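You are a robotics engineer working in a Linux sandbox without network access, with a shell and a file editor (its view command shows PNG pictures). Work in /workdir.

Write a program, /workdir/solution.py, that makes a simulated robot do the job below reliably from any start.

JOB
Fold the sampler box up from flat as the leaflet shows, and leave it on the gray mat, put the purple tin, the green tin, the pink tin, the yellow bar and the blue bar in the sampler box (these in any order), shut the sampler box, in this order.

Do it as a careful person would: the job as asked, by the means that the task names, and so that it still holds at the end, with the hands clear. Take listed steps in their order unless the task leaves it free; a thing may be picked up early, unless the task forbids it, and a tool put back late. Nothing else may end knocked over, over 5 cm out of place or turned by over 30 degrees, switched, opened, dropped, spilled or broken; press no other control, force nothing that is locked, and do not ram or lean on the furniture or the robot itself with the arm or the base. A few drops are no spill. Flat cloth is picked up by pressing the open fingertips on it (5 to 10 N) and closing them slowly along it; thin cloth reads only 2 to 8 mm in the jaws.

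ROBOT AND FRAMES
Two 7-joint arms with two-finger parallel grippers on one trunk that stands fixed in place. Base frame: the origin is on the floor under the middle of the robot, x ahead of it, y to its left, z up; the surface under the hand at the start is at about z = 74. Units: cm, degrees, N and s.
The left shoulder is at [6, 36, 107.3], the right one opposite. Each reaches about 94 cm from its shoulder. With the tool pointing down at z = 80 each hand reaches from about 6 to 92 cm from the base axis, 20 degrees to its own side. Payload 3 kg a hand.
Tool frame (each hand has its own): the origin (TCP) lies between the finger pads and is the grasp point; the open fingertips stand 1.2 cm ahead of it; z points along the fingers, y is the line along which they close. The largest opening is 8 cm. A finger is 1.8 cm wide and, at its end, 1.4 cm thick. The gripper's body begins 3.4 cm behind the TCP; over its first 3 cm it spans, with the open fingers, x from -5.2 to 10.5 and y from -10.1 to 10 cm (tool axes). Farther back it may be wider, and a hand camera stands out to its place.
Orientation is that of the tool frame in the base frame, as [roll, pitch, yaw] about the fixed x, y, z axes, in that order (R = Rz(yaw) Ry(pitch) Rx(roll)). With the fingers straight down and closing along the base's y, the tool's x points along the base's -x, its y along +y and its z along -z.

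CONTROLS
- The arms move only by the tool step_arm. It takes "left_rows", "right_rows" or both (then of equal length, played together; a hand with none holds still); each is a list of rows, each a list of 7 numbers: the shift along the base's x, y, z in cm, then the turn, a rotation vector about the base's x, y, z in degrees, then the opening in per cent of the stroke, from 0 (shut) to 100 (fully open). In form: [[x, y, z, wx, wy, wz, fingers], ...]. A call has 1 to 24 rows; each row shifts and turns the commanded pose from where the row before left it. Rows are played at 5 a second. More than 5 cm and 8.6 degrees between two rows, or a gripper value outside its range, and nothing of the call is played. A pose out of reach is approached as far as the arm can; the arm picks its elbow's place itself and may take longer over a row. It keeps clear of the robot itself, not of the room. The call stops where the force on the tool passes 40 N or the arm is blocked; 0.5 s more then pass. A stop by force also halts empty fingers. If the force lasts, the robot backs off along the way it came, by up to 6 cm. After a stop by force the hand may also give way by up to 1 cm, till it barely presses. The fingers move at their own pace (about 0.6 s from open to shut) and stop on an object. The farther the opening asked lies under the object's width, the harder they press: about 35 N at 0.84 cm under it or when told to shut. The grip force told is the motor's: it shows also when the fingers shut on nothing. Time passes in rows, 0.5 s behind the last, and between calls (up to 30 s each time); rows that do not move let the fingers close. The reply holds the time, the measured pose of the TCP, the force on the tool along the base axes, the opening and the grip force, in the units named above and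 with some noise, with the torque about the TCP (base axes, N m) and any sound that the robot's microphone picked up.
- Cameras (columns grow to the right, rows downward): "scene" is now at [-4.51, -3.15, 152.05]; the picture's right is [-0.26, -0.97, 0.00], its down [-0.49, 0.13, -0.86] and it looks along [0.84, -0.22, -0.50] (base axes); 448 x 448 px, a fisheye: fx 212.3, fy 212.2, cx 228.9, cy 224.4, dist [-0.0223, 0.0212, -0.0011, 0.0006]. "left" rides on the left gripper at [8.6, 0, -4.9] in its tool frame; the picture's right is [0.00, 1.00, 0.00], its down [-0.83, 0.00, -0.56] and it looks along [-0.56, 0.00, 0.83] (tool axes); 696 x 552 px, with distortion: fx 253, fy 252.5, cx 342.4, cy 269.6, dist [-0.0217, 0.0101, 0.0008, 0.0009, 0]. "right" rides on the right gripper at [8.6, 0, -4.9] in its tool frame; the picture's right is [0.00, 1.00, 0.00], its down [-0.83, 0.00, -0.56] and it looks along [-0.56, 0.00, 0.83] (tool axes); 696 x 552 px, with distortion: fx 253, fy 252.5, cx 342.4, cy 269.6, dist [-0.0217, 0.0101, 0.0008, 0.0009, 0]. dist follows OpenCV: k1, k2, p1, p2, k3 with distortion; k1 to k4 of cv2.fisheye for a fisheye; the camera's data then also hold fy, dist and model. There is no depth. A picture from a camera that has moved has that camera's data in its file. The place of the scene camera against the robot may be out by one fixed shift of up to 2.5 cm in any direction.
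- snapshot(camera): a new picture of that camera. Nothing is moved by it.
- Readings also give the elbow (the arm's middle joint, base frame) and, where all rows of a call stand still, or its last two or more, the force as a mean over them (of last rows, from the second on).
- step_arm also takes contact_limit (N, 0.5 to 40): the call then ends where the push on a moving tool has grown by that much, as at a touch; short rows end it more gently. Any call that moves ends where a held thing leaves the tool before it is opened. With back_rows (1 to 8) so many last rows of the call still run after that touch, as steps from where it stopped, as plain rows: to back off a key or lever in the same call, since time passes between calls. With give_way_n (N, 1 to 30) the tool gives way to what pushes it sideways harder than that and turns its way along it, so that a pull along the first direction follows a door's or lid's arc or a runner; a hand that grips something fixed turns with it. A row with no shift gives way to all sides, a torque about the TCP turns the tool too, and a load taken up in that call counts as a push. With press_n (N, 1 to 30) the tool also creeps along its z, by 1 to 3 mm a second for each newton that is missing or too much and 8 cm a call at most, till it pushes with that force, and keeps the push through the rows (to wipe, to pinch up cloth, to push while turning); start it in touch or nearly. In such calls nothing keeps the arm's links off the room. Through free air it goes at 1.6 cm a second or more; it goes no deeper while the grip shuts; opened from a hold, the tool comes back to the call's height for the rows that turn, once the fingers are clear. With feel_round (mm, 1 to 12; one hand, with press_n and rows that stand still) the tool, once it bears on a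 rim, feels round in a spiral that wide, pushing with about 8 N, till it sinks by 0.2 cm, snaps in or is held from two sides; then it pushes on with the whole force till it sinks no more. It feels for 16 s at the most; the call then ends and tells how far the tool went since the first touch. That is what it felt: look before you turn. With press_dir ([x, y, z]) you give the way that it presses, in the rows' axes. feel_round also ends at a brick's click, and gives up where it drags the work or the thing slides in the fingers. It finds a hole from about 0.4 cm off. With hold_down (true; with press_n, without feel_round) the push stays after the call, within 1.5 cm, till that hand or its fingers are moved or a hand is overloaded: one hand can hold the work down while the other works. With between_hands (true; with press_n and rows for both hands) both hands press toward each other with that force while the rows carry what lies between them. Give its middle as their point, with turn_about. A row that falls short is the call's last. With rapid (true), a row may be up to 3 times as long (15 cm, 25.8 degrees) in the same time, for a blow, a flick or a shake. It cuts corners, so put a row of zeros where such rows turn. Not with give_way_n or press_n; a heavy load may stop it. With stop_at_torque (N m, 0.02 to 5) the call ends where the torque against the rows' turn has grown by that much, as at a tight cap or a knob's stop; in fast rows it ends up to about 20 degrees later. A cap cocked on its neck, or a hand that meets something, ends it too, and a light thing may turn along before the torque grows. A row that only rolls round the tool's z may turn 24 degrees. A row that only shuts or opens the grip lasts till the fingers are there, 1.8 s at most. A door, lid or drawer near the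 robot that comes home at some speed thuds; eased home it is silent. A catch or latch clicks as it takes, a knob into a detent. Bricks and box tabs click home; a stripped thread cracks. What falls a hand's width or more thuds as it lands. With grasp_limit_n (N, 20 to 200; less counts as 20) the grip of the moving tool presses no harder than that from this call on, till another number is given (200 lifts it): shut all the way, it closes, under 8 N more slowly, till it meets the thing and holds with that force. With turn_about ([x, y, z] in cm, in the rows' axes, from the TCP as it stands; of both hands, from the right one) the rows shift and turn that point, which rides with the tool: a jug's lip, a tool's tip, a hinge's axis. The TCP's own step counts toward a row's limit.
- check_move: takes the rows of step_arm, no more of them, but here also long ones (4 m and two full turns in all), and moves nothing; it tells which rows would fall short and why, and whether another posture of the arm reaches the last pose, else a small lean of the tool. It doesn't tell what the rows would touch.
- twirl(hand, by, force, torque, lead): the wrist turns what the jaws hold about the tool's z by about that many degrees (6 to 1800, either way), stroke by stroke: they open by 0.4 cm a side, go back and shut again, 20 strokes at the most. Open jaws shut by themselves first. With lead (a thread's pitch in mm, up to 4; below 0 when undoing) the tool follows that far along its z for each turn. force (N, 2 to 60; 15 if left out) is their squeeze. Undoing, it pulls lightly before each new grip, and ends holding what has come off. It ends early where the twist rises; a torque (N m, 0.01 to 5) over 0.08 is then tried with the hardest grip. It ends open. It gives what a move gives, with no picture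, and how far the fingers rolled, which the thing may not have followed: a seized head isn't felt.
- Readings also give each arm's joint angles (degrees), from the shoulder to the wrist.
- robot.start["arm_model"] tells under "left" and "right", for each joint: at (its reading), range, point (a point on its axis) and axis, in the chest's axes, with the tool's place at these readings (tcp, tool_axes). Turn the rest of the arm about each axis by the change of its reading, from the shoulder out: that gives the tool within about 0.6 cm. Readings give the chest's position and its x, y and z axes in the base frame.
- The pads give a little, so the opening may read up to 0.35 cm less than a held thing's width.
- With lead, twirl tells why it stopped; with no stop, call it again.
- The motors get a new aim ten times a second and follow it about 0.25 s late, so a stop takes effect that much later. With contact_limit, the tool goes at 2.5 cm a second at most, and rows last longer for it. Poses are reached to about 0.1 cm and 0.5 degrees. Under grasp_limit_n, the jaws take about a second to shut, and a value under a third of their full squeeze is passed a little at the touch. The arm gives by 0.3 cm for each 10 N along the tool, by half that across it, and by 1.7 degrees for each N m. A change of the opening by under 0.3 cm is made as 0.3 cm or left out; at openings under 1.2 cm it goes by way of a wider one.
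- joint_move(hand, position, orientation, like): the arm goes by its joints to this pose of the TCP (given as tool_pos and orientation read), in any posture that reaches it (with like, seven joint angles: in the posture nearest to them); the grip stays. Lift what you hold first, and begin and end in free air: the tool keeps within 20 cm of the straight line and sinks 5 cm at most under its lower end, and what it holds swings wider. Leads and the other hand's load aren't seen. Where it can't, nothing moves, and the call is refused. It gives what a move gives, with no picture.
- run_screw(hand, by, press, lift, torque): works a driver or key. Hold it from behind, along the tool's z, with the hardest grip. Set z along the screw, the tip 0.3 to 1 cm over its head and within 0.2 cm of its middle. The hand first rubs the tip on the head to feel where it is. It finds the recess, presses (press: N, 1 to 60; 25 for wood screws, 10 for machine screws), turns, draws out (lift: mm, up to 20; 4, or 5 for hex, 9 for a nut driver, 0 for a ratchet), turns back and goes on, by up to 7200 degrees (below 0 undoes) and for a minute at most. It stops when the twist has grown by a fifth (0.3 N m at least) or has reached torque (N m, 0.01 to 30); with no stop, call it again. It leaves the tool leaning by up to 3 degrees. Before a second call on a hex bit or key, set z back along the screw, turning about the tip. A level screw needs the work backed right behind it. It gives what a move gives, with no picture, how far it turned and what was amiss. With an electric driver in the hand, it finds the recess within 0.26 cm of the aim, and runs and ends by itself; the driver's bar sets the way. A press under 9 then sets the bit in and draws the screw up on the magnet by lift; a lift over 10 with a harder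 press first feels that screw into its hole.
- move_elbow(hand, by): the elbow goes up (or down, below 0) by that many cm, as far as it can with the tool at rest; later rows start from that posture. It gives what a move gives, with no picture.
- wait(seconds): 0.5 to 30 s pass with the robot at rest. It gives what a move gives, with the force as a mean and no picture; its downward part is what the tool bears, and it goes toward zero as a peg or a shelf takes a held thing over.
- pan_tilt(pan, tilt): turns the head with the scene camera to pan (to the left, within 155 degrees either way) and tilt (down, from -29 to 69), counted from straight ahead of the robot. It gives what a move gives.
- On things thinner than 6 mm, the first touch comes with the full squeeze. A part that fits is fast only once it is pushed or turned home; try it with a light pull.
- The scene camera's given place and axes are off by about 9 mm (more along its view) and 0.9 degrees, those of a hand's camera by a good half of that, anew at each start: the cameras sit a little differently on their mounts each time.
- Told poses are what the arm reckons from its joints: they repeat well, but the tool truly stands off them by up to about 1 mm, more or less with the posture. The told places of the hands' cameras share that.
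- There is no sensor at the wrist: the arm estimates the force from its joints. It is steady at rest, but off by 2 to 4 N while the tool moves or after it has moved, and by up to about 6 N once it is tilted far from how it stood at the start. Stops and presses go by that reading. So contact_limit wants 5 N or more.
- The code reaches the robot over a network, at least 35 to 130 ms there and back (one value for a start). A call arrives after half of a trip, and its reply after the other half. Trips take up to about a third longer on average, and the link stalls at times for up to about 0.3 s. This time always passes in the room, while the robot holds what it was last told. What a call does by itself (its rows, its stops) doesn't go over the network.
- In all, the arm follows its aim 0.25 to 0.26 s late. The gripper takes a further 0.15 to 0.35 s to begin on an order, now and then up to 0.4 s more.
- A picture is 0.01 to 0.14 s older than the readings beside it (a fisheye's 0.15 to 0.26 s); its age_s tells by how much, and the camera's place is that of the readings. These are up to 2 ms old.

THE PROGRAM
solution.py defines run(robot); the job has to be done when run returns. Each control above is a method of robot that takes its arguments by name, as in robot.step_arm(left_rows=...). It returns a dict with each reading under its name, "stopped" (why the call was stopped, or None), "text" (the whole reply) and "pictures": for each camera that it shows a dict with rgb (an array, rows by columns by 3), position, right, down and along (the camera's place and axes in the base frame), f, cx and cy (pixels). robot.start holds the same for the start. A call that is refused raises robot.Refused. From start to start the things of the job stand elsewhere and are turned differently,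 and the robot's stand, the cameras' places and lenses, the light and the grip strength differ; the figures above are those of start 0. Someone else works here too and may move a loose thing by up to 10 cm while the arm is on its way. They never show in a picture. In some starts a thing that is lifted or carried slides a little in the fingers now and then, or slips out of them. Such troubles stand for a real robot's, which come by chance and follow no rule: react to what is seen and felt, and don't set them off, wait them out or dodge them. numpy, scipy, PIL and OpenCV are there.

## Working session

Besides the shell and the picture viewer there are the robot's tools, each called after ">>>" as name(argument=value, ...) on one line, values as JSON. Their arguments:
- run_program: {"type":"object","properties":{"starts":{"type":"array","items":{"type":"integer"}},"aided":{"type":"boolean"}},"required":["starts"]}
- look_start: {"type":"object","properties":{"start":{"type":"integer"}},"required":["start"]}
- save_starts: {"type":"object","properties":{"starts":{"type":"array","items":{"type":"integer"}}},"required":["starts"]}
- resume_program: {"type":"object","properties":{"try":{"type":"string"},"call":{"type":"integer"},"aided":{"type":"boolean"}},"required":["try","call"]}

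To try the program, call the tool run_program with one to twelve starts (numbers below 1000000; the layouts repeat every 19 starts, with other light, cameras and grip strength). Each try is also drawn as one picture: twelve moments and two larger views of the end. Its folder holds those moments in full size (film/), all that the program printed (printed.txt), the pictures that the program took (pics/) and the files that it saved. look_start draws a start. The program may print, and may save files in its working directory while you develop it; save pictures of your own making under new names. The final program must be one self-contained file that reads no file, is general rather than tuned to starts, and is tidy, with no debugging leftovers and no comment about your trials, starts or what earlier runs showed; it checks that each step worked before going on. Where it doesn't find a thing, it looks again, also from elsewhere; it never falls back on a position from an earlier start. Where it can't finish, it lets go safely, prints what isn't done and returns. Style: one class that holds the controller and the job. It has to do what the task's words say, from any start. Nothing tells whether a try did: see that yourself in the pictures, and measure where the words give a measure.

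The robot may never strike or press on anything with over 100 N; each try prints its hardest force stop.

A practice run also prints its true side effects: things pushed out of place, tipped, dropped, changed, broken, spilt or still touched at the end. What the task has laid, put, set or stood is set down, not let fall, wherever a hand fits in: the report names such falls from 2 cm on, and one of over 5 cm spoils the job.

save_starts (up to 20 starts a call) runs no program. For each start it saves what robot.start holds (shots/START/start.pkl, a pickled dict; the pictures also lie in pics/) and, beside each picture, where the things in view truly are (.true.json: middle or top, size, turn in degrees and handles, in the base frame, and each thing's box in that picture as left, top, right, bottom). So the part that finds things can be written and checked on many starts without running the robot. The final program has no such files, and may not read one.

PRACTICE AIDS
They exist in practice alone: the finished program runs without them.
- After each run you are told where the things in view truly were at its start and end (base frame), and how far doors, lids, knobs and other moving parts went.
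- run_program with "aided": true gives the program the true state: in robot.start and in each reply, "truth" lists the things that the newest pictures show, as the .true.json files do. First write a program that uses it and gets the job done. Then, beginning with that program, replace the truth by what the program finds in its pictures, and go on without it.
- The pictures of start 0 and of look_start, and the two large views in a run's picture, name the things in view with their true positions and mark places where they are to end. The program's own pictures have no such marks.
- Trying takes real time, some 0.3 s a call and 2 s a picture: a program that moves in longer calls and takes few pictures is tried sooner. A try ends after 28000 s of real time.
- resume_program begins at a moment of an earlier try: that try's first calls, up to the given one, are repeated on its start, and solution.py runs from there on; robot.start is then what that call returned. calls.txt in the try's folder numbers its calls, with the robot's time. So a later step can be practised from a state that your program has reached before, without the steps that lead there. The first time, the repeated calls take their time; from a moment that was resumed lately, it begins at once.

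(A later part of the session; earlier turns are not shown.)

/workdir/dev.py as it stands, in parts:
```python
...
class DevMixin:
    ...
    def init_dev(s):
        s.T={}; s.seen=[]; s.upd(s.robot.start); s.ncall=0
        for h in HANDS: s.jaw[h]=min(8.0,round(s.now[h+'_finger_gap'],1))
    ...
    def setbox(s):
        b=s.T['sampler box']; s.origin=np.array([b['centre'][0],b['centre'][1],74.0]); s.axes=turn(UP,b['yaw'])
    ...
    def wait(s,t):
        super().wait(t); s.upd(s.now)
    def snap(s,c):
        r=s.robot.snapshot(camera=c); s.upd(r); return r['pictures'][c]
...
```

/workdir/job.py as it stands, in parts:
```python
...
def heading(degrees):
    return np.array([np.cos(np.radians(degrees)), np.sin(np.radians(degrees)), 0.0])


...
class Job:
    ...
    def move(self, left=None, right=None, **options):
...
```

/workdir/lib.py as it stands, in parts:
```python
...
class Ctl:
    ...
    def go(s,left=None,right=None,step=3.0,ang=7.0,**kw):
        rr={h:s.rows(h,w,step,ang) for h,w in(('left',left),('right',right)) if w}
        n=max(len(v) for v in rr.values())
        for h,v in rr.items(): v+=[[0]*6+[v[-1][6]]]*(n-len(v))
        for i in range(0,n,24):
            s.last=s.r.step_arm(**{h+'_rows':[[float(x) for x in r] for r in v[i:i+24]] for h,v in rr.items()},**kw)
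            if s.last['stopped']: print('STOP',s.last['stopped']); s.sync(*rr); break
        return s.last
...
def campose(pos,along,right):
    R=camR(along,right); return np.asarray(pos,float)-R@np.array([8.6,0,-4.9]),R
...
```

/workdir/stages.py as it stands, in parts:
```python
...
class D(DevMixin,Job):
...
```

>>> resume_program(try="025_start8", call=76, aided=true)

```text
start 8: the program ran to its end; ended at 197 s after 13 calls; force stops 0; side effects: sampler inner is still touched; sampler right side is still touched; sampler right back ear is still touched; sampler left side is still touched; sampler left back ear is still touched; picture: runs/026_start8/film.png
truly, at the start (base frame, cm): sampler box middle [58.5, -7.8, 74.2], turned 174.0 degrees; gray mat top [57.1, -6.0, 74.0], turned -90.0 degrees; purple tin middle [58.8, 23.8, 75.9], turned -125.0 degrees; sampler box inside top [58.5, -7.9, 74.3], turned 174.0 degrees; green tin middle [51.4, 29.0, 75.9], turned -125.0 degrees; pink tin middle [44.1, 34.1, 75.9], turned -125.0 degrees; yellow bar middle [59.9, 32.3, 75.9], turned -125.0 degrees; blue bar middle [51.7, 38.0, 75.9], turned -125.0 degrees; cream prep board middle [53.6, 32.0, 74.5], turned -125.0 degrees; sampler box back wall middle [57.3, -17.9, 74.2], turned to -0.0 degrees (shut 90.0, open 0.0); sampler box right side middle [46.8, -6.4, 74.2], turned to -0.0 degrees (shut 90.0, open 0.0); sampler box right back ear middle [45.7, -16.5, 74.2], turned to 0.0 degrees (shut 90.0, open 0.0); sampler box left side middle [70.2, -9.1, 74.2], turned to -0.0 degrees (shut 90.0, open 0.0); sampler box front wall middle [59.6, 2.4, 74.2], turned to -0.0 degrees (shut 90.0, open 0.0); sampler box left back ear middle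 [69.0, -19.2, 74.2], turned to 0.0 degrees (shut 90.0, open 0.0); sampler box lid middle [56.2, -27.6, 74.2], turned to 0.0 degrees (shut 90.0, open 0.0)
truly, at the end (base frame, cm): sampler box middle [51.8, -9.4, 74.2], turned -178.0 degrees; gray mat top [57.1, -6.0, 74.0], turned -90.0 degrees; purple tin middle [58.8, 23.8, 75.9], turned -125.0 degrees; sampler box inside top [51.8, -9.5, 74.3], turned -178.0 degrees; green tin middle [51.4, 29.0, 75.9], turned -125.0 degrees; pink tin middle [44.1, 34.1, 75.9], turned -125.0 degrees; yellow bar middle [59.9, 32.3, 75.9], turned -125.0 degrees; blue bar middle [51.7, 38.0, 75.9], turned -125.0 degrees; sampler box right front ear middle [45.2, -2.4, 76.9], turned to 90.9 degrees (shut 90.0, open 0.0); sampler box back wall middle [52.1, -19.6, 74.2], turned to 0.0 degrees (shut 90.0, open 0.0); sampler box wall top middle [51.5, -1.9, 79.7], turned to 19.4 degrees (shut 90.0, open 0.0); sampler box inner wall middle [51.6, -4.3, 78.6], turned to 100.6 degrees (shut 90.0, open 0.0); sampler box front wall middle [51.5, -1.8, 76.8], turned to 90.5 degrees (shut 90.0, open 0.0); sampler box right back ear middle [45.6, -16.5, 76.9], turned to 96.3 degrees (shut 90.0, open 0.0); sampler box left back ear middle [58.4, -16.0, 76.9], turned to 98.6 degrees (shut 90.0, open 0.0); sampler box right side middle [42.5, -9.7, 76.8], turned to 87.8 degrees (shut 90.0, open 0.0)
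truly, parts that move: sampler box back wall turns from 90 (shut) to 0 (open) degrees: -0 at the start, -0 to -0 on the way, 0 at the end; sampler box right side turns from 90 (shut) to 0 (open) degrees: -0 at the start, -0 to 87.8 on the way, 87.8 at the end; sampler box right back ear turns from 90 (shut) to 0 (open) degrees: 0 at the start, 0 to 97.9 on the way, 96.3 at the end; sampler box left side turns from 90 (shut) to 0 (open) degrees: -0 at the start, -0 to 88.1 on the way, 88.1 at the end; sampler box front wall turns from 90 (shut) to 0 (open) degrees: -0 at the start, -0 to 90.5 on the way, 90.5 at the end; sampler box left back ear turns from 90 (shut) to 0 (open) degrees: 0 at the start, 0 to 98.6 on the way, 98.6 at the end; sampler box lid turns from 90 (shut) to 0 (open) degrees: 0 at the start, 0 to 0 on the way, 0 at the end; sampler box inner wall turns from 90 (shut) to 0 (open) degrees: 0.1 at the start, 0.1 to 100.6 on the way, 100.6 at the end
15 t=184 box 0.0 0.0 0.2 y182 t0| L 5.0 -19.3 2.0 F -3 -2 0 g0.0 | FW=2 IW=21 RFE=89? WT=6
30 t=186 box 0.0 0.0 0.2 y182 t0| L 5.0 -18.0 4.4 F -2 -2 -1 g0.0 | FW=12 IW=28 RFE=89 WT=10
45 t=188 box 0.0 0.0 0.2 y182 t0| L 5.0 -16.4 6.7 F -1 -0 -0 g0.0 | FW=25 IW=30 RFE=89 WT=11
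60 t=189 box -0.1 0.0 0.2 y182 t0| L 5.0 -14.3 8.4 F 0 -2 -1 g0.0 | FW=40 IW=30 RFE=89 WT=11
f t=191 box -0.1 0.0 0.2 y182 t0| L 5.0 -11.4 8.8 F -3 -1 3 g0.0 | FW=47 IW=44 RFE=89 WT=16
f t=192 box -0.1 0.0 0.2 y182 t0| L 5.0 -9.9 8.5 F -3 -2 1 g3.0 | FW=64 IW=52 RFE=89 WT=17
f t=193 box -0.1 0.0 0.2 y182 t0| L 5.1 -8.9 7.8 F -0 -1 2 g6.0 | FW=83 IW=48 RFE=89 WT=14
f t=195 box -0.1 0.0 0.2 y182 t0| L 5.0 -8.0 6.5 F -1 -3 0 g7.0 | FW=90 IW=55 RFE=90 WT=18
  !! hand clearance 0.7
f t=196 box -0.1 0.0 0.2 y182 t0| L 5.0 -7.1 5.0 F -3 -1 2 g7.0 | FW=90 IW=76 RFE=91 WT=21
  !! hand clearance 0.6
f t=197 box -0.1 0.0 0.2 y182 t0| L 5.0 -6.8 3.6 F -1 1 1 g6.0 | FW=90 IW=101 RFE=91 WT=19
```

```bash
cd /workdir && cat > solution.py <<'EOF'
import sys
sys.path.insert(0,'/workdir')
from stages import *
def run(robot):
    s=D(robot); s.init_dev(); s.snap('scene'); s.snap('left'); s.setbox()
    u=heading(-90); O=('FW','WT','IW','LFE','RFE')
    def st(t): s.st(t,hands=['left'],only=O)
    # pad positions: inner pad at y=a, outer pad at y=b
    at=lambda a,b,z,lean=0,**k: s.at((5,-7.56-(a+b)/2,z),0,(0,-lean),gap=b-a,ramp=True,**k)
    for w in [at(-3.4,.6,2.8,5,rows=4),at(-2.6,.2,2.6,0,rows=3),at(-1.8,.15,2.6,0,rows=3),at(-1.1,.15,2.6,0,rows=3),at(-.7,.15,2.6,0,rows=3)]:
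        s.go('left',[w,dict(rows=2)]); st('f')
    s.go('left',[dict(gap=0,rows=5)],grasp_limit_n=30); st('shut'); print(s.now['text'][-600:])
    s.go('left',[dict(by=UP*-.5,step=.1)],contact_limit=25); st('down')
    s.go('left',[dict(gap=1.6,rows=4)]); st('open')
    s.go('left',[dict(gap=4,rows=4)]); st('open')
    s.snap('left')
EOF
tail -2 runs/026_start8/calls.txt
```

```text
88 197.1 s step_arm
89 197.2 s snapshot
```

>>> resume_program(try="026_start8", call=88, aided=true)

```text
start 8: the program ran to its end; ended at 213 s after 12 calls; force stops 0; side effects: sampler inner is still touched; sampler right side is still touched; sampler left side is still touched; picture: runs/027_start8/film.png
truly, at the start (base frame, cm): sampler box middle [58.5, -7.8, 74.2], turned 174.0 degrees; gray mat top [57.1, -6.0, 74.0], turned -90.0 degrees; purple tin middle [58.8, 23.8, 75.9], turned -125.0 degrees; sampler box inside top [58.5, -7.9, 74.3], turned 174.0 degrees; green tin middle [51.4, 29.0, 75.9], turned -125.0 degrees; pink tin middle [44.1, 34.1, 75.9], turned -125.0 degrees; yellow bar middle [59.9, 32.3, 75.9], turned -125.0 degrees; blue bar middle [51.7, 38.0, 75.9], turned -125.0 degrees; cream prep board middle [53.6, 32.0, 74.5], turned -125.0 degrees; sampler box back wall middle [57.3, -17.9, 74.2], turned to -0.0 degrees (shut 90.0, open 0.0); sampler box right side middle [46.8, -6.4, 74.2], turned to -0.0 degrees (shut 90.0, open 0.0); sampler box right back ear middle [45.7, -16.5, 74.2], turned to 0.0 degrees (shut 90.0, open 0.0); sampler box left side middle [70.2, -9.1, 74.2], turned to -0.0 degrees (shut 90.0, open 0.0); sampler box front wall middle [59.6, 2.4, 74.2], turned to -0.0 degrees (shut 90.0, open 0.0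); sampler box left back ear middle [69.0, -19.2, 74.2], turned to 0.0 degrees (shut 90.0, open 0.0); sampler box lid middle [56.2, -27.6, 74.2], turned to 0.0 degrees (shut 90.0, open 0.0)
truly, at the end (base frame, cm): sampler box middle [51.7, -9.2, 74.2], turned -178.0 degrees; gray mat top [57.1, -6.0, 74.0], turned -90.0 degrees; purple tin middle [58.8, 23.8, 75.9], turned -125.0 degrees; sampler box inside top [51.7, -9.3, 74.3], turned -178.0 degrees; green tin middle [51.4, 29.0, 75.9], turned -125.0 degrees; pink tin middle [44.1, 34.1, 75.9], turned -125.0 degrees; yellow bar middle [59.9, 32.3, 75.9], turned -125.0 degrees; blue bar middle [51.7, 38.0, 75.9], turned -125.0 degrees; sampler box right front ear middle [45.2, -2.1, 76.9], turned to 89.5 degrees (shut 90.0, open 0.0); sampler box back wall middle [52.1, -19.4, 74.2], turned to 0.0 degrees (shut 90.0, open 0.0); sampler box front wall middle [51.4, -1.6, 76.8], turned to 88.4 degrees (shut 90.0, open 0.0); sampler box inner wall middle [51.5, -3.2, 77.6], turned to 109.8 degrees (shut 90.0, open 0.0); sampler box wall top middle [51.4, -1.7, 79.6], turned to 41.4 degrees (shut 90.0, open 0.0); sampler box left back ear middle [58.3, -16.0, 76.9], turned to 94.3 degrees (shut 90.0, open 0.0); sampler box right back ear middle [45.6, -16.4, 76.8], turned to 96.0 degrees (shut 90.0, open 0.0); sampler box right side middle [42.5, -9.5, 76.8], turned to 88.4 degrees (shut 90.0, open 0.0)
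truly, parts that move: sampler box back wall turns from 90 (shut) to 0 (open) degrees: -0 at the start, -0 to 0.2 on the way, 0 at the end; sampler box right side turns from 90 (shut) to 0 (open) degrees: -0 at the start, -0 to 88.4 on the way, 88.4 at the end; sampler box right back ear turns from 90 (shut) to 0 (open) degrees: 0 at the start, 0 to 96.3 on the way, 96 at the end; sampler box left side turns from 90 (shut) to 0 (open) degrees: -0 at the start, -0 to 88.1 on the way, 88.1 at the end; sampler box front wall turns from 90 (shut) to 0 (open) degrees: -0 at the start, -0 to 90.5 on the way, 88.4 at the end; sampler box left back ear turns from 90 (shut) to 0 (open) degrees: 0 at the start, 0 to 98.6 on the way, 94.3 at the end; sampler box lid turns from 90 (shut) to 0 (open) degrees: 0 at the start, 0 to 0 on the way, 0 at the end; sampler box right front ear turns from 90 (shut) to 0 (open) degrees: 89.4 at the start, 89.3 to 90.9 on the way, 89.5 at the end
  !! hand clearance 0.0
f t=199 box -0.0 -0.1 0.2 y182 t0| L 5.1 -6.2 2.8 F -2 4 1 g4.1 | FW=87 IW=118 RFE=89 WT=17
  !! hand clearance 0.0
f t=201 box -0.0 -0.1 0.2 y182 t0| L 5.0 -6.4 2.5 F -0 3 2 g2.8 | FW=90 IW=129 RFE=90 WT=16
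  !! hand clearance 0.0
f t=202 box -0.0 -0.1 0.2 y182 t0| L 4.9 -6.7 2.6 F -2 5 2 g2.0 | FW=90 IW=132 RFE=90 WT=24
  !! hand clearance 0.0
f t=204 box 0.1 -0.2 0.2 y182 t0| L 5.0 -7.1 2.6 F -4 5 2 g1.4 | FW=90 IW=128 RFE=90 WT=38
  !! hand clearance 0.0
f t=206 box 0.1 -0.2 0.2 y182 t0| L 5.0 -7.3 2.6 F -4 5 2 g0.9 | FW=90 IW=126 RFE=90 WT=49
  !! hand clearance 0.0
shut t=207 box 0.1 -0.2 0.2 y182 t0| L 5.0 -7.4 2.6 F -4 5 2 g0.7 | FW=90 IW=124 RFE=90 WT=55
[23.78, 20.7, 129.98]
right_tool_pos: [52.0, -15.94, 75.98]
right_orientation: [-180.0, 0.2, -87.9]
right_contact_force: [-3.2, 1.0, 20.5]
right_mean force: [-2.53, 1.05, 20.62]
right_still pressing with: 20
right_torque: [-0.09, -0.32, -0.06]
right_finger_gap: 0.0
right_gripper_force: 28.5
right_joint angles: [26.5, 28.8, -2.4, 134.5, 4.7, 16.7, -72.1]
right_elbow: [26.21, -26.27, 130.98]
left joints allow a turn about the tool's z of: [180.0, -40.0]
chest position: [-0.04, 0.02, 107.29]
chest axes: [[1.0, 0.0, 0.0003], [0.0, 1.0, -0.0001], [-0.0003, 0.0001, 1.0]]
head pan, tilt: [-5.0, 49.9]
  !! hand clearance 0.0
down t=209 box 0.1 -0.2 0.2 y182 t0| L 5.0 -7.4 2.5 F 0 -1 11 g0.7 | FW=90 IW=123 RFE=90 WT=56
  !! hand clearance 0.0
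open t=211 box 0.1 -0.2 0.2 y182 t0| L 5.0 -7.4 2.6 F -2 5 2 g1.7 | FW=90 IW=120 RFE=90 WT=49
  !! hand clearance 0.0
open t=213 box 0.1 -0.2 0.2 y182 t0| L 5.0 -7.4 2.6 F -1 4 2 g4.0 | FW=88 IW=110 RFE=90 WT=41
```

```bash
cd /workdir && cat > solution.py <<'EOF'
import sys
sys.path.insert(0,'/workdir')
from stages import *
def run(robot):
    s=D(robot); s.init_dev(); s.snap('scene'); s.snap('left'); s.setbox()
    u=heading(-90); O=('FW','WT','IW','LFE','RFE','RS','LS')
    def st(t): s.st(t,hands=['left'],only=O)
    at=lambda a,b,z,lean=0,**k: s.at((5,-7.56-(a+b)/2,z),0,(0,-lean),gap=b-a,ramp=True,**k)
    s.go('right',[dict(by=UP*8,step=2),s.at((0,16,12),90)]); st('off')
    s.go('left',[at(-1.1,.15,2.6,rows=5),dict(rows=2)]); st('near')
    for z in (1.6,1.2,.9,.6,.3,0):
        ok=s.go('left',[at(-1.1,.15,z,step=.25),dict(rows=2)]); st(z)
        if s.now['left_contact_force'][2]>24 or not ok: break
    s.go('left',[dict(gap=0,rows=6)],grasp_limit_n=30); st('shut')
    s.go('left',[dict(gap=4,rows=4)]); st('open')
    s.go('left',[dict(by=UP*6,step=1)]); st('up')
    s.snap('left'); s.snap('right'); st('end')
EOF
tail -2 runs/027_start8/calls.txt
```

```text
99 213.0 s step_arm
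100 213.1 s snapshot
```

>>> resume_program(try="027_start8", call=99, aided=true)

```text
start 8: the program ran to its end; ended at 230 s after 13 calls; force stops 0; side effects: sampler inner is still touched; picture: runs/028_start8/film.png
truly, at the start (base frame, cm): sampler box middle [58.5, -7.8, 74.2], turned 174.0 degrees; gray mat top [57.1, -6.0, 74.0], turned -90.0 degrees; purple tin middle [58.8, 23.8, 75.9], turned -125.0 degrees; sampler box inside top [58.5, -7.9, 74.3], turned 174.0 degrees; green tin middle [51.4, 29.0, 75.9], turned -125.0 degrees; pink tin middle [44.1, 34.1, 75.9], turned -125.0 degrees; yellow bar middle [59.9, 32.3, 75.9], turned -125.0 degrees; blue bar middle [51.7, 38.0, 75.9], turned -125.0 degrees; cream prep board middle [53.6, 32.0, 74.5], turned -125.0 degrees; sampler box back wall middle [57.3, -17.9, 74.2], turned to -0.0 degrees (shut 90.0, open 0.0); sampler box right side middle [46.8, -6.4, 74.2], turned to -0.0 degrees (shut 90.0, open 0.0); sampler box right back ear middle [45.7, -16.5, 74.2], turned to 0.0 degrees (shut 90.0, open 0.0); sampler box left side middle [70.2, -9.1, 74.2], turned to -0.0 degrees (shut 90.0, open 0.0); sampler box front wall middle [59.6, 2.4, 74.2], turned to -0.0 degrees (shut 90.0, open 0.0); sampler box left back ear middle [69.0, -19.2, 74.2], turned to 0.0 degrees (shut 90.0, open 0.0); sampler box lid middle [56.2, -27.6, 74.2], turned to 0.0 degrees (shut 90.0, open 0.0)
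truly, at the end (base frame, cm): sampler box middle [51.5, -9.4, 74.2], turned -177.0 degrees; gray mat top [57.1, -6.0, 74.0], turned -90.0 degrees; purple tin middle [58.8, 23.8, 75.9], turned -125.0 degrees; sampler box inside top [51.6, -9.5, 74.3], turned -177.0 degrees; green tin middle [51.4, 29.0, 75.9], turned -125.0 degrees; pink tin middle [44.1, 34.1, 75.9], turned -125.0 degrees; yellow bar middle [59.9, 32.3, 75.9], turned -125.0 degrees; blue bar middle [51.7, 38.0, 75.9], turned -125.0 degrees; sampler box right front ear middle [44.8, -2.3, 77.0], turned to 87.4 degrees (shut 90.0, open 0.0); sampler box inner wall middle [51.2, -2.4, 79.7], turned to 76.7 degrees (shut 90.0, open 0.0); sampler box wall top middle [51.1, 0.3, 79.2], turned to 32.7 degrees (shut 90.0, open 0.0); sampler box front wall middle [51.1, -0.8, 76.6], turned to 65.8 degrees (shut 90.0, open 0.0); sampler box right side middle [42.2, -9.8, 76.8], turned to 84.9 degrees (shut 90.0, open 0.0); sampler box left front ear middle [57.6, -1.7, 77.0], turned to 87.3 degrees (shut 90.0, open 0.0); sampler box lid middle [52.5, -29.3, 74.2], turned to 0.0 degrees (shut 90.0, open 0.0); sampler box back wall middle [52.0, -19.6, 74.2], turned to -0.0 degrees (shut 90.0, open 0.0)
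truly, parts that move: sampler box back wall turns from 90 (shut) to 0 (open) degrees: -0 at the start, -0.5 to 0.2 on the way, -0 at the end; sampler box right side turns from 90 (shut) to 0 (open) degrees: -0 at the start, -0 to 88.4 on the way, 84.9 at the end; sampler box right back ear turns from 90 (shut) to 0 (open) degrees: 0 at the start, 0 to 96.3 on the way, 95.9 at the end; sampler box left side turns from 90 (shut) to 0 (open) degrees: -0 at the start, -0 to -0 on the way, -0 at the end; sampler box front wall turns from 90 (shut) to 0 (open) degrees: -0 at the start, -0 to 90.5 on the way, 65.8 at the end; sampler box left back ear turns from 90 (shut) to 0 (open) degrees: 0 at the start, 0 to 98.6 on the way, 94.3 at the end; sampler box lid turns from 90 (shut) to 0 (open) degrees: 0 at the start, -0.1 to 0.1 on the way, 0 at the end; sampler box right front ear turns from 90 (shut) to 0 (open) degrees: 90.9 at the start, 87.4 to 90.9 on the way, 87.4 at the end
  !! hand clearance 0.2
off t=215 box -0.0 -0.6 0.2 y182 t0| L 4.9 -7.2 2.5 F -2 3 2 g4.0 | FW=88 IW=104 LFE=89 RFE=89 RS=88 WT=40
near t=218 box -0.0 -0.1 0.2 y182 t0| L 5.0 -7.1 2.6 F -1 2 1 g1.2 | FW=90 IW=123 LFE=90 RFE=90 RS=88 WT=48
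1.6 t=219 box -0.0 -0.1 0.2 y182 t0| L 5.0 -7.1 1.7 F -1 -1 5 g1.1 | FW=90 IW=123 LFE=90 RFE=90 RS=88 WT=50
1.2 t=221 box 0.0 0.0 0.2 y182 t0| L 5.0 -7.0 1.2 F -3 -0 5 g1.1 | FW=90 IW=123 LFE=90 RFE=90 RS=88 WT=52
0.9 t=222 box 0.0 0.0 0.2 y182 t0| L 5.0 -7.0 1.2 F -1 -1 12 g1.1 | FW=90 IW=122 LFE=90 RFE=90 RS=88 WT=52
0.6 t=224 box 0.0 0.0 0.2 y182 t0| L 5.0 -7.0 1.2 F 4 -4 26 g1.2 | FW=90 IW=116 LFE=90 RFE=90 RS=88 WT=58
shut t=226 box -0.1 0.3 0.2 y182 t0| L 4.9 -7.0 1.2 F 1 -3 24 g0.8 | FW=90 IW=120 LFE=90 RFE=90 RS=88 WT=60
open t=228 box 0.0 0.0 0.2 y182 t0| L 4.8 -6.9 1.3 F -1 1 4 g4.0 | FW=89 IW=109 LFE=90 RFE=90 RS=87 WT=48
up t=230 box 0.2 0.2 0.2 y183 t0| L 5.1 -7.2 6.1 F -1 2 1 g3.9 | FW=66 IW=77 LFE=88 RFE=88 RS=85 WT=33
end t=230 box 0.2 0.2 0.2 y183 t0| L 5.1 -7.2 6.1 F -1 2 1 g3.9 | FW=66 IW=77 LFE=87 RFE=87 RS=85 WT=33
```

```bash
cd /workdir && cat runs/028_start8/calls.txt | tail -14 && cat > solution.py <<'EOF'
import sys
sys.path.insert(0,'/workdir')
from stages import *
def run(robot):
    s=D(robot); s.init_dev(); s.snap('scene'); s.snap('left'); s.setbox()
    u=heading(-90); O=('FW','WT','IW','LFE','RFE','RS','LS')
    def st(t): s.st(t,hands=['left'],only=O)
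    at=lambda a,b,z,lean=0,**k: s.at((5,-7.56-(a+b)/2,z),0,(0,-lean),gap=b-a,ramp=True,**k)
    s.go('right',[dict(by=UP*8,step=2),s.at((0,16,12),90)]); st('off'); s.setbox()
    s.go('left',[at(-2.5,.15,1.6,rows=5),at(-.75,.15,1.6,rows=4),dict(rows=3)]); st('near')
    s.go('left',[at(-.75,.15,1.2,step=.2),dict(rows=2)]); st('touch')
    for i in range(7):
        ok=s.go('left',[dict(by=-UP*.25,rows=2),dict(rows=2)]); st(i)
        if s.now['left_contact_force'][2]>32 or not ok: break
    s.snap('left')
    s.go('left',[dict(gap=0,rows=6)],grasp_limit_n=30); st('shut')
    s.go('left',[dict(gap=4,rows=4)]); st('open')
    s.snap('left'); s.snap('right'); st('end')
EOF
```

```text
99 213.0 s step_arm
100 213.1 s snapshot
101 213.2 s snapshot
102 215.2 s step_arm
103 217.6 s step_arm
104 219.3 s step_arm
105 220.9 s step_arm
106 222.3 s step_arm
107 223.9 s step_arm
108 226.1 s step_arm
109 228.4 s step_arm
110 230.2 s step_arm
111 230.2 s snapshot
112 230.3 s snapshot
```

>>> resume_program(try="027_start8", call=99, aided=true)

```text
start 8: the program ran to its end; ended at 234 s after 17 calls; force stops 0; side effects: sampler inner is still touched; sampler roll is still touched; picture: runs/029_start8/film.png
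truly, at the start (base frame, cm): sampler box middle [58.5, -7.8, 74.2], turned 174.0 degrees; gray mat top [57.1, -6.0, 74.0], turned -90.0 degrees; purple tin middle [58.8, 23.8, 75.9], turned -125.0 degrees; sampler box inside top [58.5, -7.9, 74.3], turned 174.0 degrees; green tin middle [51.4, 29.0, 75.9], turned -125.0 degrees; pink tin middle [44.1, 34.1, 75.9], turned -125.0 degrees; yellow bar middle [59.9, 32.3, 75.9], turned -125.0 degrees; blue bar middle [51.7, 38.0, 75.9], turned -125.0 degrees; cream prep board middle [53.6, 32.0, 74.5], turned -125.0 degrees; sampler box back wall middle [57.3, -17.9, 74.2], turned to -0.0 degrees (shut 90.0, open 0.0); sampler box right side middle [46.8, -6.4, 74.2], turned to -0.0 degrees (shut 90.0, open 0.0); sampler box right back ear middle [45.7, -16.5, 74.2], turned to 0.0 degrees (shut 90.0, open 0.0); sampler box left side middle [70.2, -9.1, 74.2], turned to -0.0 degrees (shut 90.0, open 0.0); sampler box front wall middle [59.6, 2.4, 74.2], turned to -0.0 degrees (shut 90.0, open 0.0); sampler box left back ear middle [69.0, -19.2, 74.2], turned to 0.0 degrees (shut 90.0, open 0.0); sampler box lid middle [56.2, -27.6, 74.2], turned to 0.0 degrees (shut 90.0, open 0.0)
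truly, at the end (base frame, cm): sampler box middle [51.8, -8.7, 74.2], turned -178.0 degrees; gray mat top [57.1, -6.0, 74.0], turned -90.0 degrees; purple tin middle [58.8, 23.8, 75.9], turned -125.0 degrees; green tin middle [51.4, 29.0, 75.9], turned -125.0 degrees; pink tin middle [44.1, 34.1, 75.9], turned -125.0 degrees; yellow bar middle [59.9, 32.3, 75.9], turned -125.0 degrees; blue bar middle [51.7, 38.0, 75.9], turned -125.0 degrees; sampler box right front ear middle [45.3, -1.7, 76.8], turned to 89.6 degrees (shut 90.0, open 0.0); sampler box front wall middle [51.5, -1.1, 76.8], turned to 89.8 degrees (shut 90.0, open 0.0); sampler box inner wall middle [51.6, -1.7, 77.0], turned to 108.0 degrees (shut 90.0, open 0.0); sampler box wall top middle [51.5, -1.4, 79.5], turned to 70.9 degrees (shut 90.0, open 0.0); sampler box right side middle [42.6, -9.1, 76.8], turned to 88.5 degrees (shut 90.0, open 0.0); sampler box left front ear middle [57.8, -1.2, 76.8], turned to 89.6 degrees (shut 90.0, open 0.0); sampler box lid middle [52.6, -28.6, 74.2], turned to 0.0 degrees (shut 90.0, open 0.0); sampler box back wall middle [52.2, -18.9, 74.2], turned to -0.0 degrees (shut 90.0, open 0.0); sampler box right back ear middle [45.8, -15.9, 76.8], turned to 95.5 degrees (shut 90.0, open 0.0)
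truly, parts that move: sampler box back wall turns from 90 (shut) to 0 (open) degrees: -0 at the start, -0 to -0 on the way, -0 at the end; sampler box right side turns from 90 (shut) to 0 (open) degrees: -0 at the start, -0 to 88.7 on the way, 88.5 at the end; sampler box right back ear turns from 90 (shut) to 0 (open) degrees: 0 at the start, 0 to 96 on the way, 95.5 at the end; sampler box left side turns from 90 (shut) to 0 (open) degrees: -0 at the start, -0 to -0 on the way, -0 at the end; sampler box front wall turns from 90 (shut) to 0 (open) degrees: -0 at the start, -0 to 90.5 on the way, 89.8 at the end; sampler box left back ear turns from 90 (shut) to 0 (open) degrees: 0 at the start, 0 to 94.3 on the way, 94.3 at the end; sampler box lid turns from 90 (shut) to 0 (open) degrees: 0 at the start, 0 to 0 on the way, 0 at the end; sampler box right front ear turns from 90 (shut) to 0 (open) degrees: 89.5 at the start, 89.4 to 90 on the way, 89.6 at the end
  !! hand clearance 0.2
off t=215 box 0.1 -0.7 0.2 y182 t0| L 4.9 -7.2 2.5 F -2 2 1 g4.0 | FW=87 IW=103 RFE=89 RS=88 WT=40
  STOP stopped in row 11 (left hand): the held thing left the tool; the commanded pose is now the measured one
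near t=218 box -0.1 -0.2 0.2 y182 t0| L 5.0 -7.4 1.5 F 1 2 2 g0.8 | FW=90 IW=124 RFE=90 RS=88 WT=54
touch t=219 box -0.1 0.0 0.2 y182 t0| L 5.0 -7.2 1.4 F 1 -1 8 g0.8 | FW=90 IW=122 RFE=90 RS=88 WT=56
0 t=220 box -0.1 0.0 0.2 y182 t0| L 4.9 -7.2 1.2 F -1 -1 6 g0.8 | FW=90 IW=122 RFE=90 RS=88 WT=57
1 t=222 box -0.1 0.0 0.2 y182 t0| L 4.9 -7.2 1.2 F 1 -2 13 g0.8 | FW=90 IW=122 RFE=90 RS=88 WT=57
2 t=223 box -0.1 0.0 0.2 y182 t0| L 4.9 -7.2 1.2 F 3 -4 17 g0.8 | FW=90 IW=121 RFE=90 RS=88 WT=58
3 t=225 box -0.1 0.0 0.2 y182 t0| L 4.9 -7.2 1.2 F 4 -5 22 g0.8 | FW=90 IW=120 RFE=90 RS=88 WT=59
4 t=226 box -0.1 0.0 0.2 y182 t0| L 4.9 -7.2 1.1 F 6 -7 28 g0.9 | FW=90 IW=114 RFE=90 RS=88 WT=64
5 t=227 box -0.2 0.1 0.2 y182 t0| L 4.8 -7.1 1.1 F 5 -4 32 g0.9 | FW=90 IW=107 RFE=90 RS=89 WT=72
6 t=229 box -0.2 0.1 0.2 y182 t0| L 4.8 -7.1 1.1 F 6 -5 35 g0.9 | FW=90 IW=107 RFE=90 RS=89 WT=72
shut t=231 box -0.2 0.2 0.2 y182 t0| L 4.8 -7.0 1.1 F 4 -3 35 g0.8 | FW=90 IW=106 RFE=90 RS=89 WT=75
open t=233 box -0.2 0.2 0.2 y182 t0| L 4.8 -7.0 1.1 F 0 1 2 g4.0 | FW=90 IW=108 RFE=90 RS=88 WT=71
end t=233 box -0.2 0.2 0.2 y182 t0| L 4.8 -7.0 1.1 F 0 1 2 g4.0 | FW=90 IW=108 LFE=90 RFE=90 RS=88 WT=71
```

```bash
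cd /workdir && tail -3 runs/029_start8/calls.txt && cat > solution.py <<'EOF'
import sys
sys.path.insert(0,'/workdir')
from stages import *
def run(robot):
    s=D(robot); s.init_dev(); s.snap('scene'); s.snap('left'); s.setbox()
    O=('FW','WT','IW','LFE','RFE','RS','LS')
    def st(t): s.st(t,hands=['left'],only=O)
    s.go('left',[dict(by=UP*7,step=1)]); st('up'); print([k for k in s.now if 'left_' not in k and 'right_' not in k])
    s.wait(5); st('wait')
    s.go('left',[s.at((0,-7.3,7),-90,gap=0),s.at((0,-7.3,5.9),-90,step=.3),dict(rows=2)]); st('touch')
    for i in range(8):
        ok=s.go('left',[dict(by=-UP*.25,rows=2),dict(rows=2)]); st(i)
        if s.now['left_contact_force'][2]>31 or not ok: break
    s.go('left',[dict(by=UP*7,step=1)]); st('up')
    p,R=campose(s.origin+s.axes@[0,5,12],s.axes@[0,-1,-1],s.axes@[-1,0,0])
    s.move(left=[s.at((0,-25,20),0)]); s.go('right',[dict(p=p,R=R,gap=8)])
    s.snap('right'); s.snap('scene'); st('end')
from lib import campose
EOF
```

```text
114 233.4 s step_arm
115 233.5 s snapshot
116 233.6 s snapshot
```

>>> resume_program(try="029_start8", call=114, aided=true)

```text
start 8: the program ran to its end; ended at 267 s after 18 calls; force stops 1, the hardest at 43 N; side effects: sampler right back ear is still touched; sampler left back ear is still touched; picture: runs/030_start8/film.png
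truly, at the start (base frame, cm): sampler box middle [58.5, -7.8, 74.2], turned 174.0 degrees; gray mat top [57.1, -6.0, 74.0], turned -90.0 degrees; purple tin middle [58.8, 23.8, 75.9], turned -125.0 degrees; sampler box inside top [58.5, -7.9, 74.3], turned 174.0 degrees; green tin middle [51.4, 29.0, 75.9], turned -125.0 degrees; pink tin middle [44.1, 34.1, 75.9], turned -125.0 degrees; yellow bar middle [59.9, 32.3, 75.9], turned -125.0 degrees; blue bar middle [51.7, 38.0, 75.9], turned -125.0 degrees; cream prep board middle [53.6, 32.0, 74.5], turned -125.0 degrees; sampler box back wall middle [57.3, -17.9, 74.2], turned to -0.0 degrees (shut 90.0, open 0.0); sampler box right side middle [46.8, -6.4, 74.2], turned to -0.0 degrees (shut 90.0, open 0.0); sampler box right back ear middle [45.7, -16.5, 74.2], turned to 0.0 degrees (shut 90.0, open 0.0); sampler box left side middle [70.2, -9.1, 74.2], turned to -0.0 degrees (shut 90.0, open 0.0); sampler box front wall middle [59.6, 2.4, 74.2], turned to -0.0 degrees (shut 90.0, open 0.0); sampler box left back ear middle [69.0, -19.2, 74.2], turned to 0.0 degrees (shut 90.0, open 0.0); sampler box lid middle [56.2, -27.6, 74.2], turned to 0.0 degrees (shut 90.0, open 0.0)
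truly, at the end (base frame, cm): sampler box middle [55.0, -7.2, 74.2], turned 165.0 degrees; gray mat top [57.1, -6.0, 74.0], turned -90.0 degrees; purple tin middle [58.8, 23.8, 75.9], turned -125.0 degrees; sampler box inside top [55.0, -7.3, 74.3], turned 165.0 degrees; green tin middle [51.4, 29.0, 75.9], turned -125.0 degrees; pink tin middle [44.1, 34.1, 75.9], turned -125.0 degrees; yellow bar middle [59.9, 32.3, 75.9], turned -125.0 degrees; blue bar middle [51.7, 38.0, 75.9], turned -125.0 degrees; sampler box right back ear middle [46.4, -10.7, 77.3], turned to 122.9 degrees (shut 90.0, open 0.0); sampler box back wall middle [52.3, -17.0, 74.2], turned to 0.0 degrees (shut 90.0, open 0.0); sampler box left back ear middle [59.3, -15.8, 76.9], turned to 91.9 degrees (shut 90.0, open 0.0); sampler box right side middle [45.6, -4.6, 76.7], turned to 76.1 degrees (shut 90.0, open 0.0); sampler box left side middle [63.9, -9.7, 76.8], turned to 87.6 degrees (shut 90.0, open 0.0); sampler box right front ear middle [50.1, 1.2, 77.4], turned to 99.6 degrees (shut 90.0, open 0.0); sampler box inner wall middle [57.3, 0.9, 79.7], turned to 74.0 degrees (shut 90.0, open 0.0); sampler box front wall middle [57.5, 1.7, 76.2], turned to 51.3 degrees (shut 90.0, open 0.0)
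truly, parts that move: sampler box back wall turns from 90 (shut) to 0 (open) degrees: -0 at the start, -0 to -0 on the way, 0 at the end; sampler box right side turns from 90 (shut) to 0 (open) degrees: -0 at the start, -0 to 89.9 on the way, 76.1 at the end; sampler box right back ear turns from 90 (shut) to 0 (open) degrees: 0 at the start, 0 to 123.1 on the way, 122.9 at the end; sampler box left side turns from 90 (shut) to 0 (open) degrees: -0 at the start, -0 to 90.1 on the way, 87.6 at the end; sampler box front wall turns from 90 (shut) to 0 (open) degrees: -0 at the start, -0 to 90.5 on the way, 51.3 at the end; sampler box left back ear turns from 90 (shut) to 0 (open) degrees: 0 at the start, 0 to 94.3 on the way, 91.9 at the end; sampler box lid turns from 90 (shut) to 0 (open) degrees: 0 at the start, 0 to 0 on the way, 0 at the end; sampler box right front ear turns from 90 (shut) to 0 (open) degrees: 89.5 at the start, 87.7 to 123.9 on the way, 99.6 at the end
up t=236 box 0.3 -0.2 0.2 y183 t0| L 5.2 -7.5 6.5 F -4 0 -2 g4.0 | FW=52 IW=71 RFE=88 RS=82 WT=40
['stopped', 'text', 'clock', "left joints allow a turn about the tool's z of", 'chest position', 'chest axes', 'head pan, tilt', 'truth', 'pictures']
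wait t=241 box 0.3 -0.2 0.2 y183 t0| L 5.2 -7.5 6.5 F -4 0 -2 g4.0 | FW=52 IW=71 RFE=88 RS=82 WT=40
touch t=245 box 0.3 -0.3 0.2 y183 t0| L -0.0 -7.2 6.2 F 1 1 5 g0.0 | FW=52 IW=75 LS=85 RFE=91 RS=85 WT=40
0 t=247 box 0.3 -0.3 0.2 y183 t0| L 0.0 -7.2 5.9 F 1 2 5 g0.0 | FW=52 IW=78 LS=88 RFE=93 RS=88 WT=40
1 t=248 box 0.2 -0.3 0.2 y183 t0| L -0.0 -7.2 5.7 F 2 1 6 g0.0 | FW=52 IW=80 LS=90 RFE=94 RS=89 WT=40
2 t=250 box 0.2 -0.3 0.2 y182 t0| L -0.0 -7.1 5.7 F 3 -0 11 g0.0 | FW=52 IW=80 LS=90 RFE=97 RS=89 WT=40
3 t=251 box 0.2 -0.3 0.2 y182 t0| L -0.0 -7.1 5.7 F 2 1 14 g0.0 | FW=52 IW=80 LS=90 RFE=99 RS=89 WT=40
4 t=252 box 0.2 -0.3 0.2 y182 t0| L 0.0 -7.0 5.7 F 4 -0 20 g0.0 | FW=53 IW=82 LS=90 RFE=104 RS=89 WT=38
5 t=254 box 0.2 -0.3 0.2 y182 t0| L -0.0 -7.0 5.6 F 5 1 24 g0.0 | FW=54 IW=83 LS=90 RFE=110 RS=90 WT=37
6 t=255 box 0.2 -0.3 0.2 y182 t0| L -0.0 -6.9 5.6 F 7 0 28 g0.0 | FW=55 IW=85 LS=90 RFE=117 RS=90 WT=35
7 t=256 box 0.2 -0.3 0.2 y182 t0| L -0.0 -6.8 5.6 F 8 1 32 g0.0 | FW=56 IW=86 LS=90 RFE=124 RS=90 WT=33
up t=258 box 0.2 -0.6 0.2 y183 t0| L 0.0 -7.3 11.0 F -0 2 -1 g0.0 | FW=52 IW=74 LS=82 RFE=100 RS=90? WT=36
  STOP stopped in row 24 (right hand): the force on the tool passed its limit at 43 N (the readings are from after the stop); the commanded pose is now the measured one
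end t=267 box -3.3 -1.4 0.2 y165 t0| L 0.0 -25.0 19.9 F -3 3 -0 g0.0 | FW=51 IW=74 LS=88 RFE=100 RS=76 WT=36?
```

```bash
cd /workdir && cat runs/026_start8/calls.txt | tail -13 | head -8
cat > solution.py <<'EOF'
import sys
sys.path.insert(0,'/workdir')
from stages import *
def run(robot):
    s=D(robot); s.init_dev(); s.snap('scene'); s.snap('left'); s.setbox()
    O=('FW','WT','IW','LFE','RFE','RS','LS'); X=5.8
    def st(t): s.st(t,hands=['left'],only=O)
    Y=np.array([0,1.,0])
    lead=lambda y,z,g,lean,**k: s.at((X,-7.56-y,z),0,(0,-lean),back=(Y,FINGER+g/2),gap=g,ramp=True,**k)
    trail=lambda y,z,g,lean,**k: s.at((X,-7.56-y,z),0,(0,-lean),back=(-Y,FINGER+g/2),gap=g,ramp=True,**k)
    pads=lambda a,b,z,lean=0,**k: s.at((X,-7.56-(a+b)/2,z),0,(0,-lean),gap=b-a,ramp=True,**k)
    s.go('left',[dict(gap=.7,rows=4)])
    for w in [lead(2.5,9.1,.7,10,step=.7),lead(-.5,9.3,.7,22,step=.7),lead(-2.6,9.0,.7,35,step=.7)]+[trail(y,z,.7,35,step=.25) for y,z in((-.9,6.7),(-1.35,6.1),(-1.6,5.5),(-1.7,5.0),(-1.6,4.5))]:
        s.go('left',[w]); st('a')
    s.wait(4); st('held')
    for w in [trail(-1.3,6.6,.7,30,step=.5),lead(-3.8,7.4,1.5,10,step=.5),lead(-4.4,6.8,6,10,rows=4),lead(-5.0,5.4,6,10,step=.5),lead(-4.8,4.2,4.5,10,step=.5),pads(-2.4,.3,2.8,8,rows=4),pads(-1.4,.15,2.4,4,rows=4),pads(-.7,.15,2.2,0,rows=4)]:
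        s.go('left',[w]); st('b')
    s.go('left',[dict(gap=0,rows=6)],grasp_limit_n=25); st('shut')
    s.go('left',[dict(gap=4,rows=4)]); st('open')
EOF
```

```text
77 180.1 s snapshot
78 180.2 s snapshot
79 184.4 s step_arm
80 186.0 s step_arm
81 187.6 s step_arm
82 189.3 s step_arm
83 190.9 s step_arm
84 191.9 s step_arm
```

>>> resume_program(try="026_start8", call=82, aided=true)

```text
start 8: the program ran to its end; ended at 224 s after 22 calls; force stops 1, the hardest at 44 N; side effects: sampler inner is still touched; picture: runs/031_start8/film.png
truly, at the start (base frame, cm): sampler box middle [58.5, -7.8, 74.2], turned 174.0 degrees; gray mat top [57.1, -6.0, 74.0], turned -90.0 degrees; purple tin middle [58.8, 23.8, 75.9], turned -125.0 degrees; sampler box inside top [58.5, -7.9, 74.3], turned 174.0 degrees; green tin middle [51.4, 29.0, 75.9], turned -125.0 degrees; pink tin middle [44.1, 34.1, 75.9], turned -125.0 degrees; yellow bar middle [59.9, 32.3, 75.9], turned -125.0 degrees; blue bar middle [51.7, 38.0, 75.9], turned -125.0 degrees; cream prep board middle [53.6, 32.0, 74.5], turned -125.0 degrees; sampler box back wall middle [57.3, -17.9, 74.2], turned to -0.0 degrees (shut 90.0, open 0.0); sampler box right side middle [46.8, -6.4, 74.2], turned to -0.0 degrees (shut 90.0, open 0.0); sampler box right back ear middle [45.7, -16.5, 74.2], turned to 0.0 degrees (shut 90.0, open 0.0); sampler box left side middle [70.2, -9.1, 74.2], turned to -0.0 degrees (shut 90.0, open 0.0); sampler box front wall middle [59.6, 2.4, 74.2], turned to -0.0 degrees (shut 90.0, open 0.0); sampler box left back ear middle [69.0, -19.2, 74.2], turned to 0.0 degrees (shut 90.0, open 0.0); sampler box lid middle [56.2, -27.6, 74.2], turned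 to 0.0 degrees (shut 90.0, open 0.0)
truly, at the end (base frame, cm): sampler box middle [52.1, -12.8, 74.2], turned -178.0 degrees; gray mat top [57.1, -6.0, 74.0], turned -90.0 degrees; purple tin middle [58.8, 23.8, 75.9], turned -125.0 degrees; sampler box inside top [52.1, -13.0, 74.3], turned -178.0 degrees; green tin middle [51.4, 29.0, 75.9], turned -125.0 degrees; pink tin middle [44.1, 34.1, 75.9], turned -125.0 degrees; yellow bar middle [59.9, 32.3, 75.9], turned -125.0 degrees; blue bar middle [51.7, 38.0, 75.9], turned -125.0 degrees; sampler box right front ear middle [45.2, -5.7, 77.2], turned to 88.0 degrees (shut 90.0, open 0.0); sampler box inner wall middle [51.7, -3.8, 79.5], turned to 26.0 degrees (shut 90.0, open 0.0); sampler box wall top middle [51.6, -1.5, 77.9], turned to 79.4 degrees (shut 90.0, open 0.0); sampler box back wall middle [52.5, -23.0, 74.2], turned to -0.0 degrees (shut 90.0, open 0.0); sampler box right back ear middle [45.7, -20.1, 77.1], turned to 95.6 degrees (shut 90.0, open 0.0); sampler box front wall middle [51.7, -3.3, 75.9], turned to 41.4 degrees (shut 90.0, open 0.0); sampler box left back ear middle [59.0, -19.6, 77.1], turned to 93.7 degrees (shut 90.0, open 0.0); sampler box right side middle [42.6, -13.2, 76.8], turned to 81.8 degrees (shut 90.0, open 0.0)
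truly, parts that move: sampler box back wall turns from 90 (shut) to 0 (open) degrees: -0 at the start, -0.8 to -0 on the way, -0 at the end; sampler box right side turns from 90 (shut) to 0 (open) degrees: -0 at the start, -0 to 88.4 on the way, 81.8 at the end; sampler box right back ear turns from 90 (shut) to 0 (open) degrees: 0 at the start, 0 to 97 on the way, 95.6 at the end; sampler box left side turns from 90 (shut) to 0 (open) degrees: -0 at the start, -0 to 88.1 on the way, 88.1 at the end; sampler box front wall turns from 90 (shut) to 0 (open) degrees: -0 at the start, -0 to 91.1 on the way, 41.4 at the end; sampler box left back ear turns from 90 (shut) to 0 (open) degrees: 0 at the start, 0 to 98.6 on the way, 93.7 at the end; sampler box lid turns from 90 (shut) to 0 (open) degrees: 0 at the start, 0 to 0 on the way, 0 at the end; sampler box right front ear turns from 90 (shut) to 0 (open) degrees: 89.4 at the start, 88 to 106 on the way, 88 at the end
a t=192 box 0.0 0.0 0.2 y182 t0| L 5.9 -11.8 8.8 F -0 -3 1 g0.6 | FW=55 IW=33 RFE=89 RS=88 WT=13
a t=194 box 0.0 0.0 0.2 y182 t0| L 5.8 -8.6 8.7 F 1 1 0 g0.6 | FW=75 IW=34 RFE=89 RS=88 WT=13
a t=195 box 0.0 0.0 0.2 y182 t0| L 5.8 -6.4 7.9 F -3 -0 2 g0.6 | FW=90 IW=30 RFE=90 RS=88 WT=11
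a t=197 box 0.0 0.0 0.2 y182 t0| L 5.8 -6.0 7.8 F -3 -2 -0 g0.6 | FW=90 IW=32 RFE=91 RS=88 WT=14
a t=199 box 0.0 0.0 0.2 y182 t0| L 5.8 -6.0 7.8 F -3 -1 0 g0.6 | FW=90 IW=32 RFE=91 RS=88 WT=13
a t=201 box 0.0 0.0 0.2 y182 t0| L 5.8 -6.0 7.8 F -5 -0 0 g0.6 | FW=90 IW=33 RFE=91 RS=88 WT=14
a t=204 box 0.0 0.0 0.2 y182 t0| L 5.8 -4.9 6.5 F -1 -10 15 g0.6 | FW=91 IW=24 RFE=106 RS=88 WT=71
  STOP stopped in row 5 (left hand): the force on the tool passed its limit at 44 N (the readings are from after the stop); the commanded pose is now the measured one
a t=205 box 0.0 0.0 0.2 y182 t0| L 5.8 -4.9 6.5 F -1 1 9 g0.6 | FW=91 IW=23 RFE=103 RS=88 WT=72
held t=210 box 0.0 0.0 0.2 y182 t0| L 5.8 -4.8 6.5 F -0 1 9 g0.6 | FW=91 IW=23 RFE=103 RS=88 WT=73
  !! hand clearance 0.8
b t=211 box 0.0 0.0 0.2 y182 t0| L 5.7 -4.8 6.8 F -3 0 5 g0.6 | FW=91 IW=22 RFE=100 RS=88 WT=63
  !! hand clearance 0.0
b t=212 box 0.0 0.0 0.2 y182 t0| L 5.7 -4.8 6.8 F -3 1 5 g0.9 | FW=89 IW=23 RFE=100 RS=88 WT=66
  !! hand clearance 0.8
b t=214 box 0.0 0.0 0.2 y182 t0| L 5.7 -4.9 6.9 F -1 0 10 g2.6 | FW=80 IW=24 RFE=95 RS=88 WT=79
  !! hand clearance 0.4
b t=215 box -0.1 1.4 0.2 y182 t0| L 5.7 -5.3 6.4 F -2 -3 4 g6.0 | FW=39 IW=24 RFE=88 RS=87 WT=91
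  !! hand clearance 0.1
b t=216 box -0.0 1.5 0.2 y182 t0| L 5.7 -5.3 6.4 F -2 -2 4 g5.7 | FW=41 IW=23 RFE=88 RS=87 WT=89
  !! hand clearance 0.2
b t=218 box -0.1 2.1 0.2 y183 t0| L 5.7 -5.2 6.3 F -2 0 3 g4.0 | FW=44 IW=24 RFE=88 RS=82 WT=84
  !! hand clearance 0.0
b t=219 box -0.0 2.4 0.2 y182 t0| L 5.7 -5.4 6.2 F -2 -0 3 g2.5 | FW=40 IW=26 RFE=88 RS=82 WT=84
  !! hand clearance 0.0
b t=220 box -0.1 3.2 0.2 y182 t0| L 5.7 -5.4 6.2 F -2 0 2 g1.4 | FW=27 IW=26 RFE=88 RS=82 WT=85
  !! hand clearance 0.9
shut t=222 box -0.2 3.4 0.2 y182 t1| L 5.7 -5.4 6.1 F -2 1 1 g0.0 | FW=19 IW=29 RFE=88 RS=82 WT=88
  !! hand clearance 0.9
open t=224 box -0.2 3.4 0.2 y182 t0| L 5.7 -5.4 6.2 F -2 0 1 g4.0 | FW=41 IW=26 RFE=88 RS=82 WT=79
```

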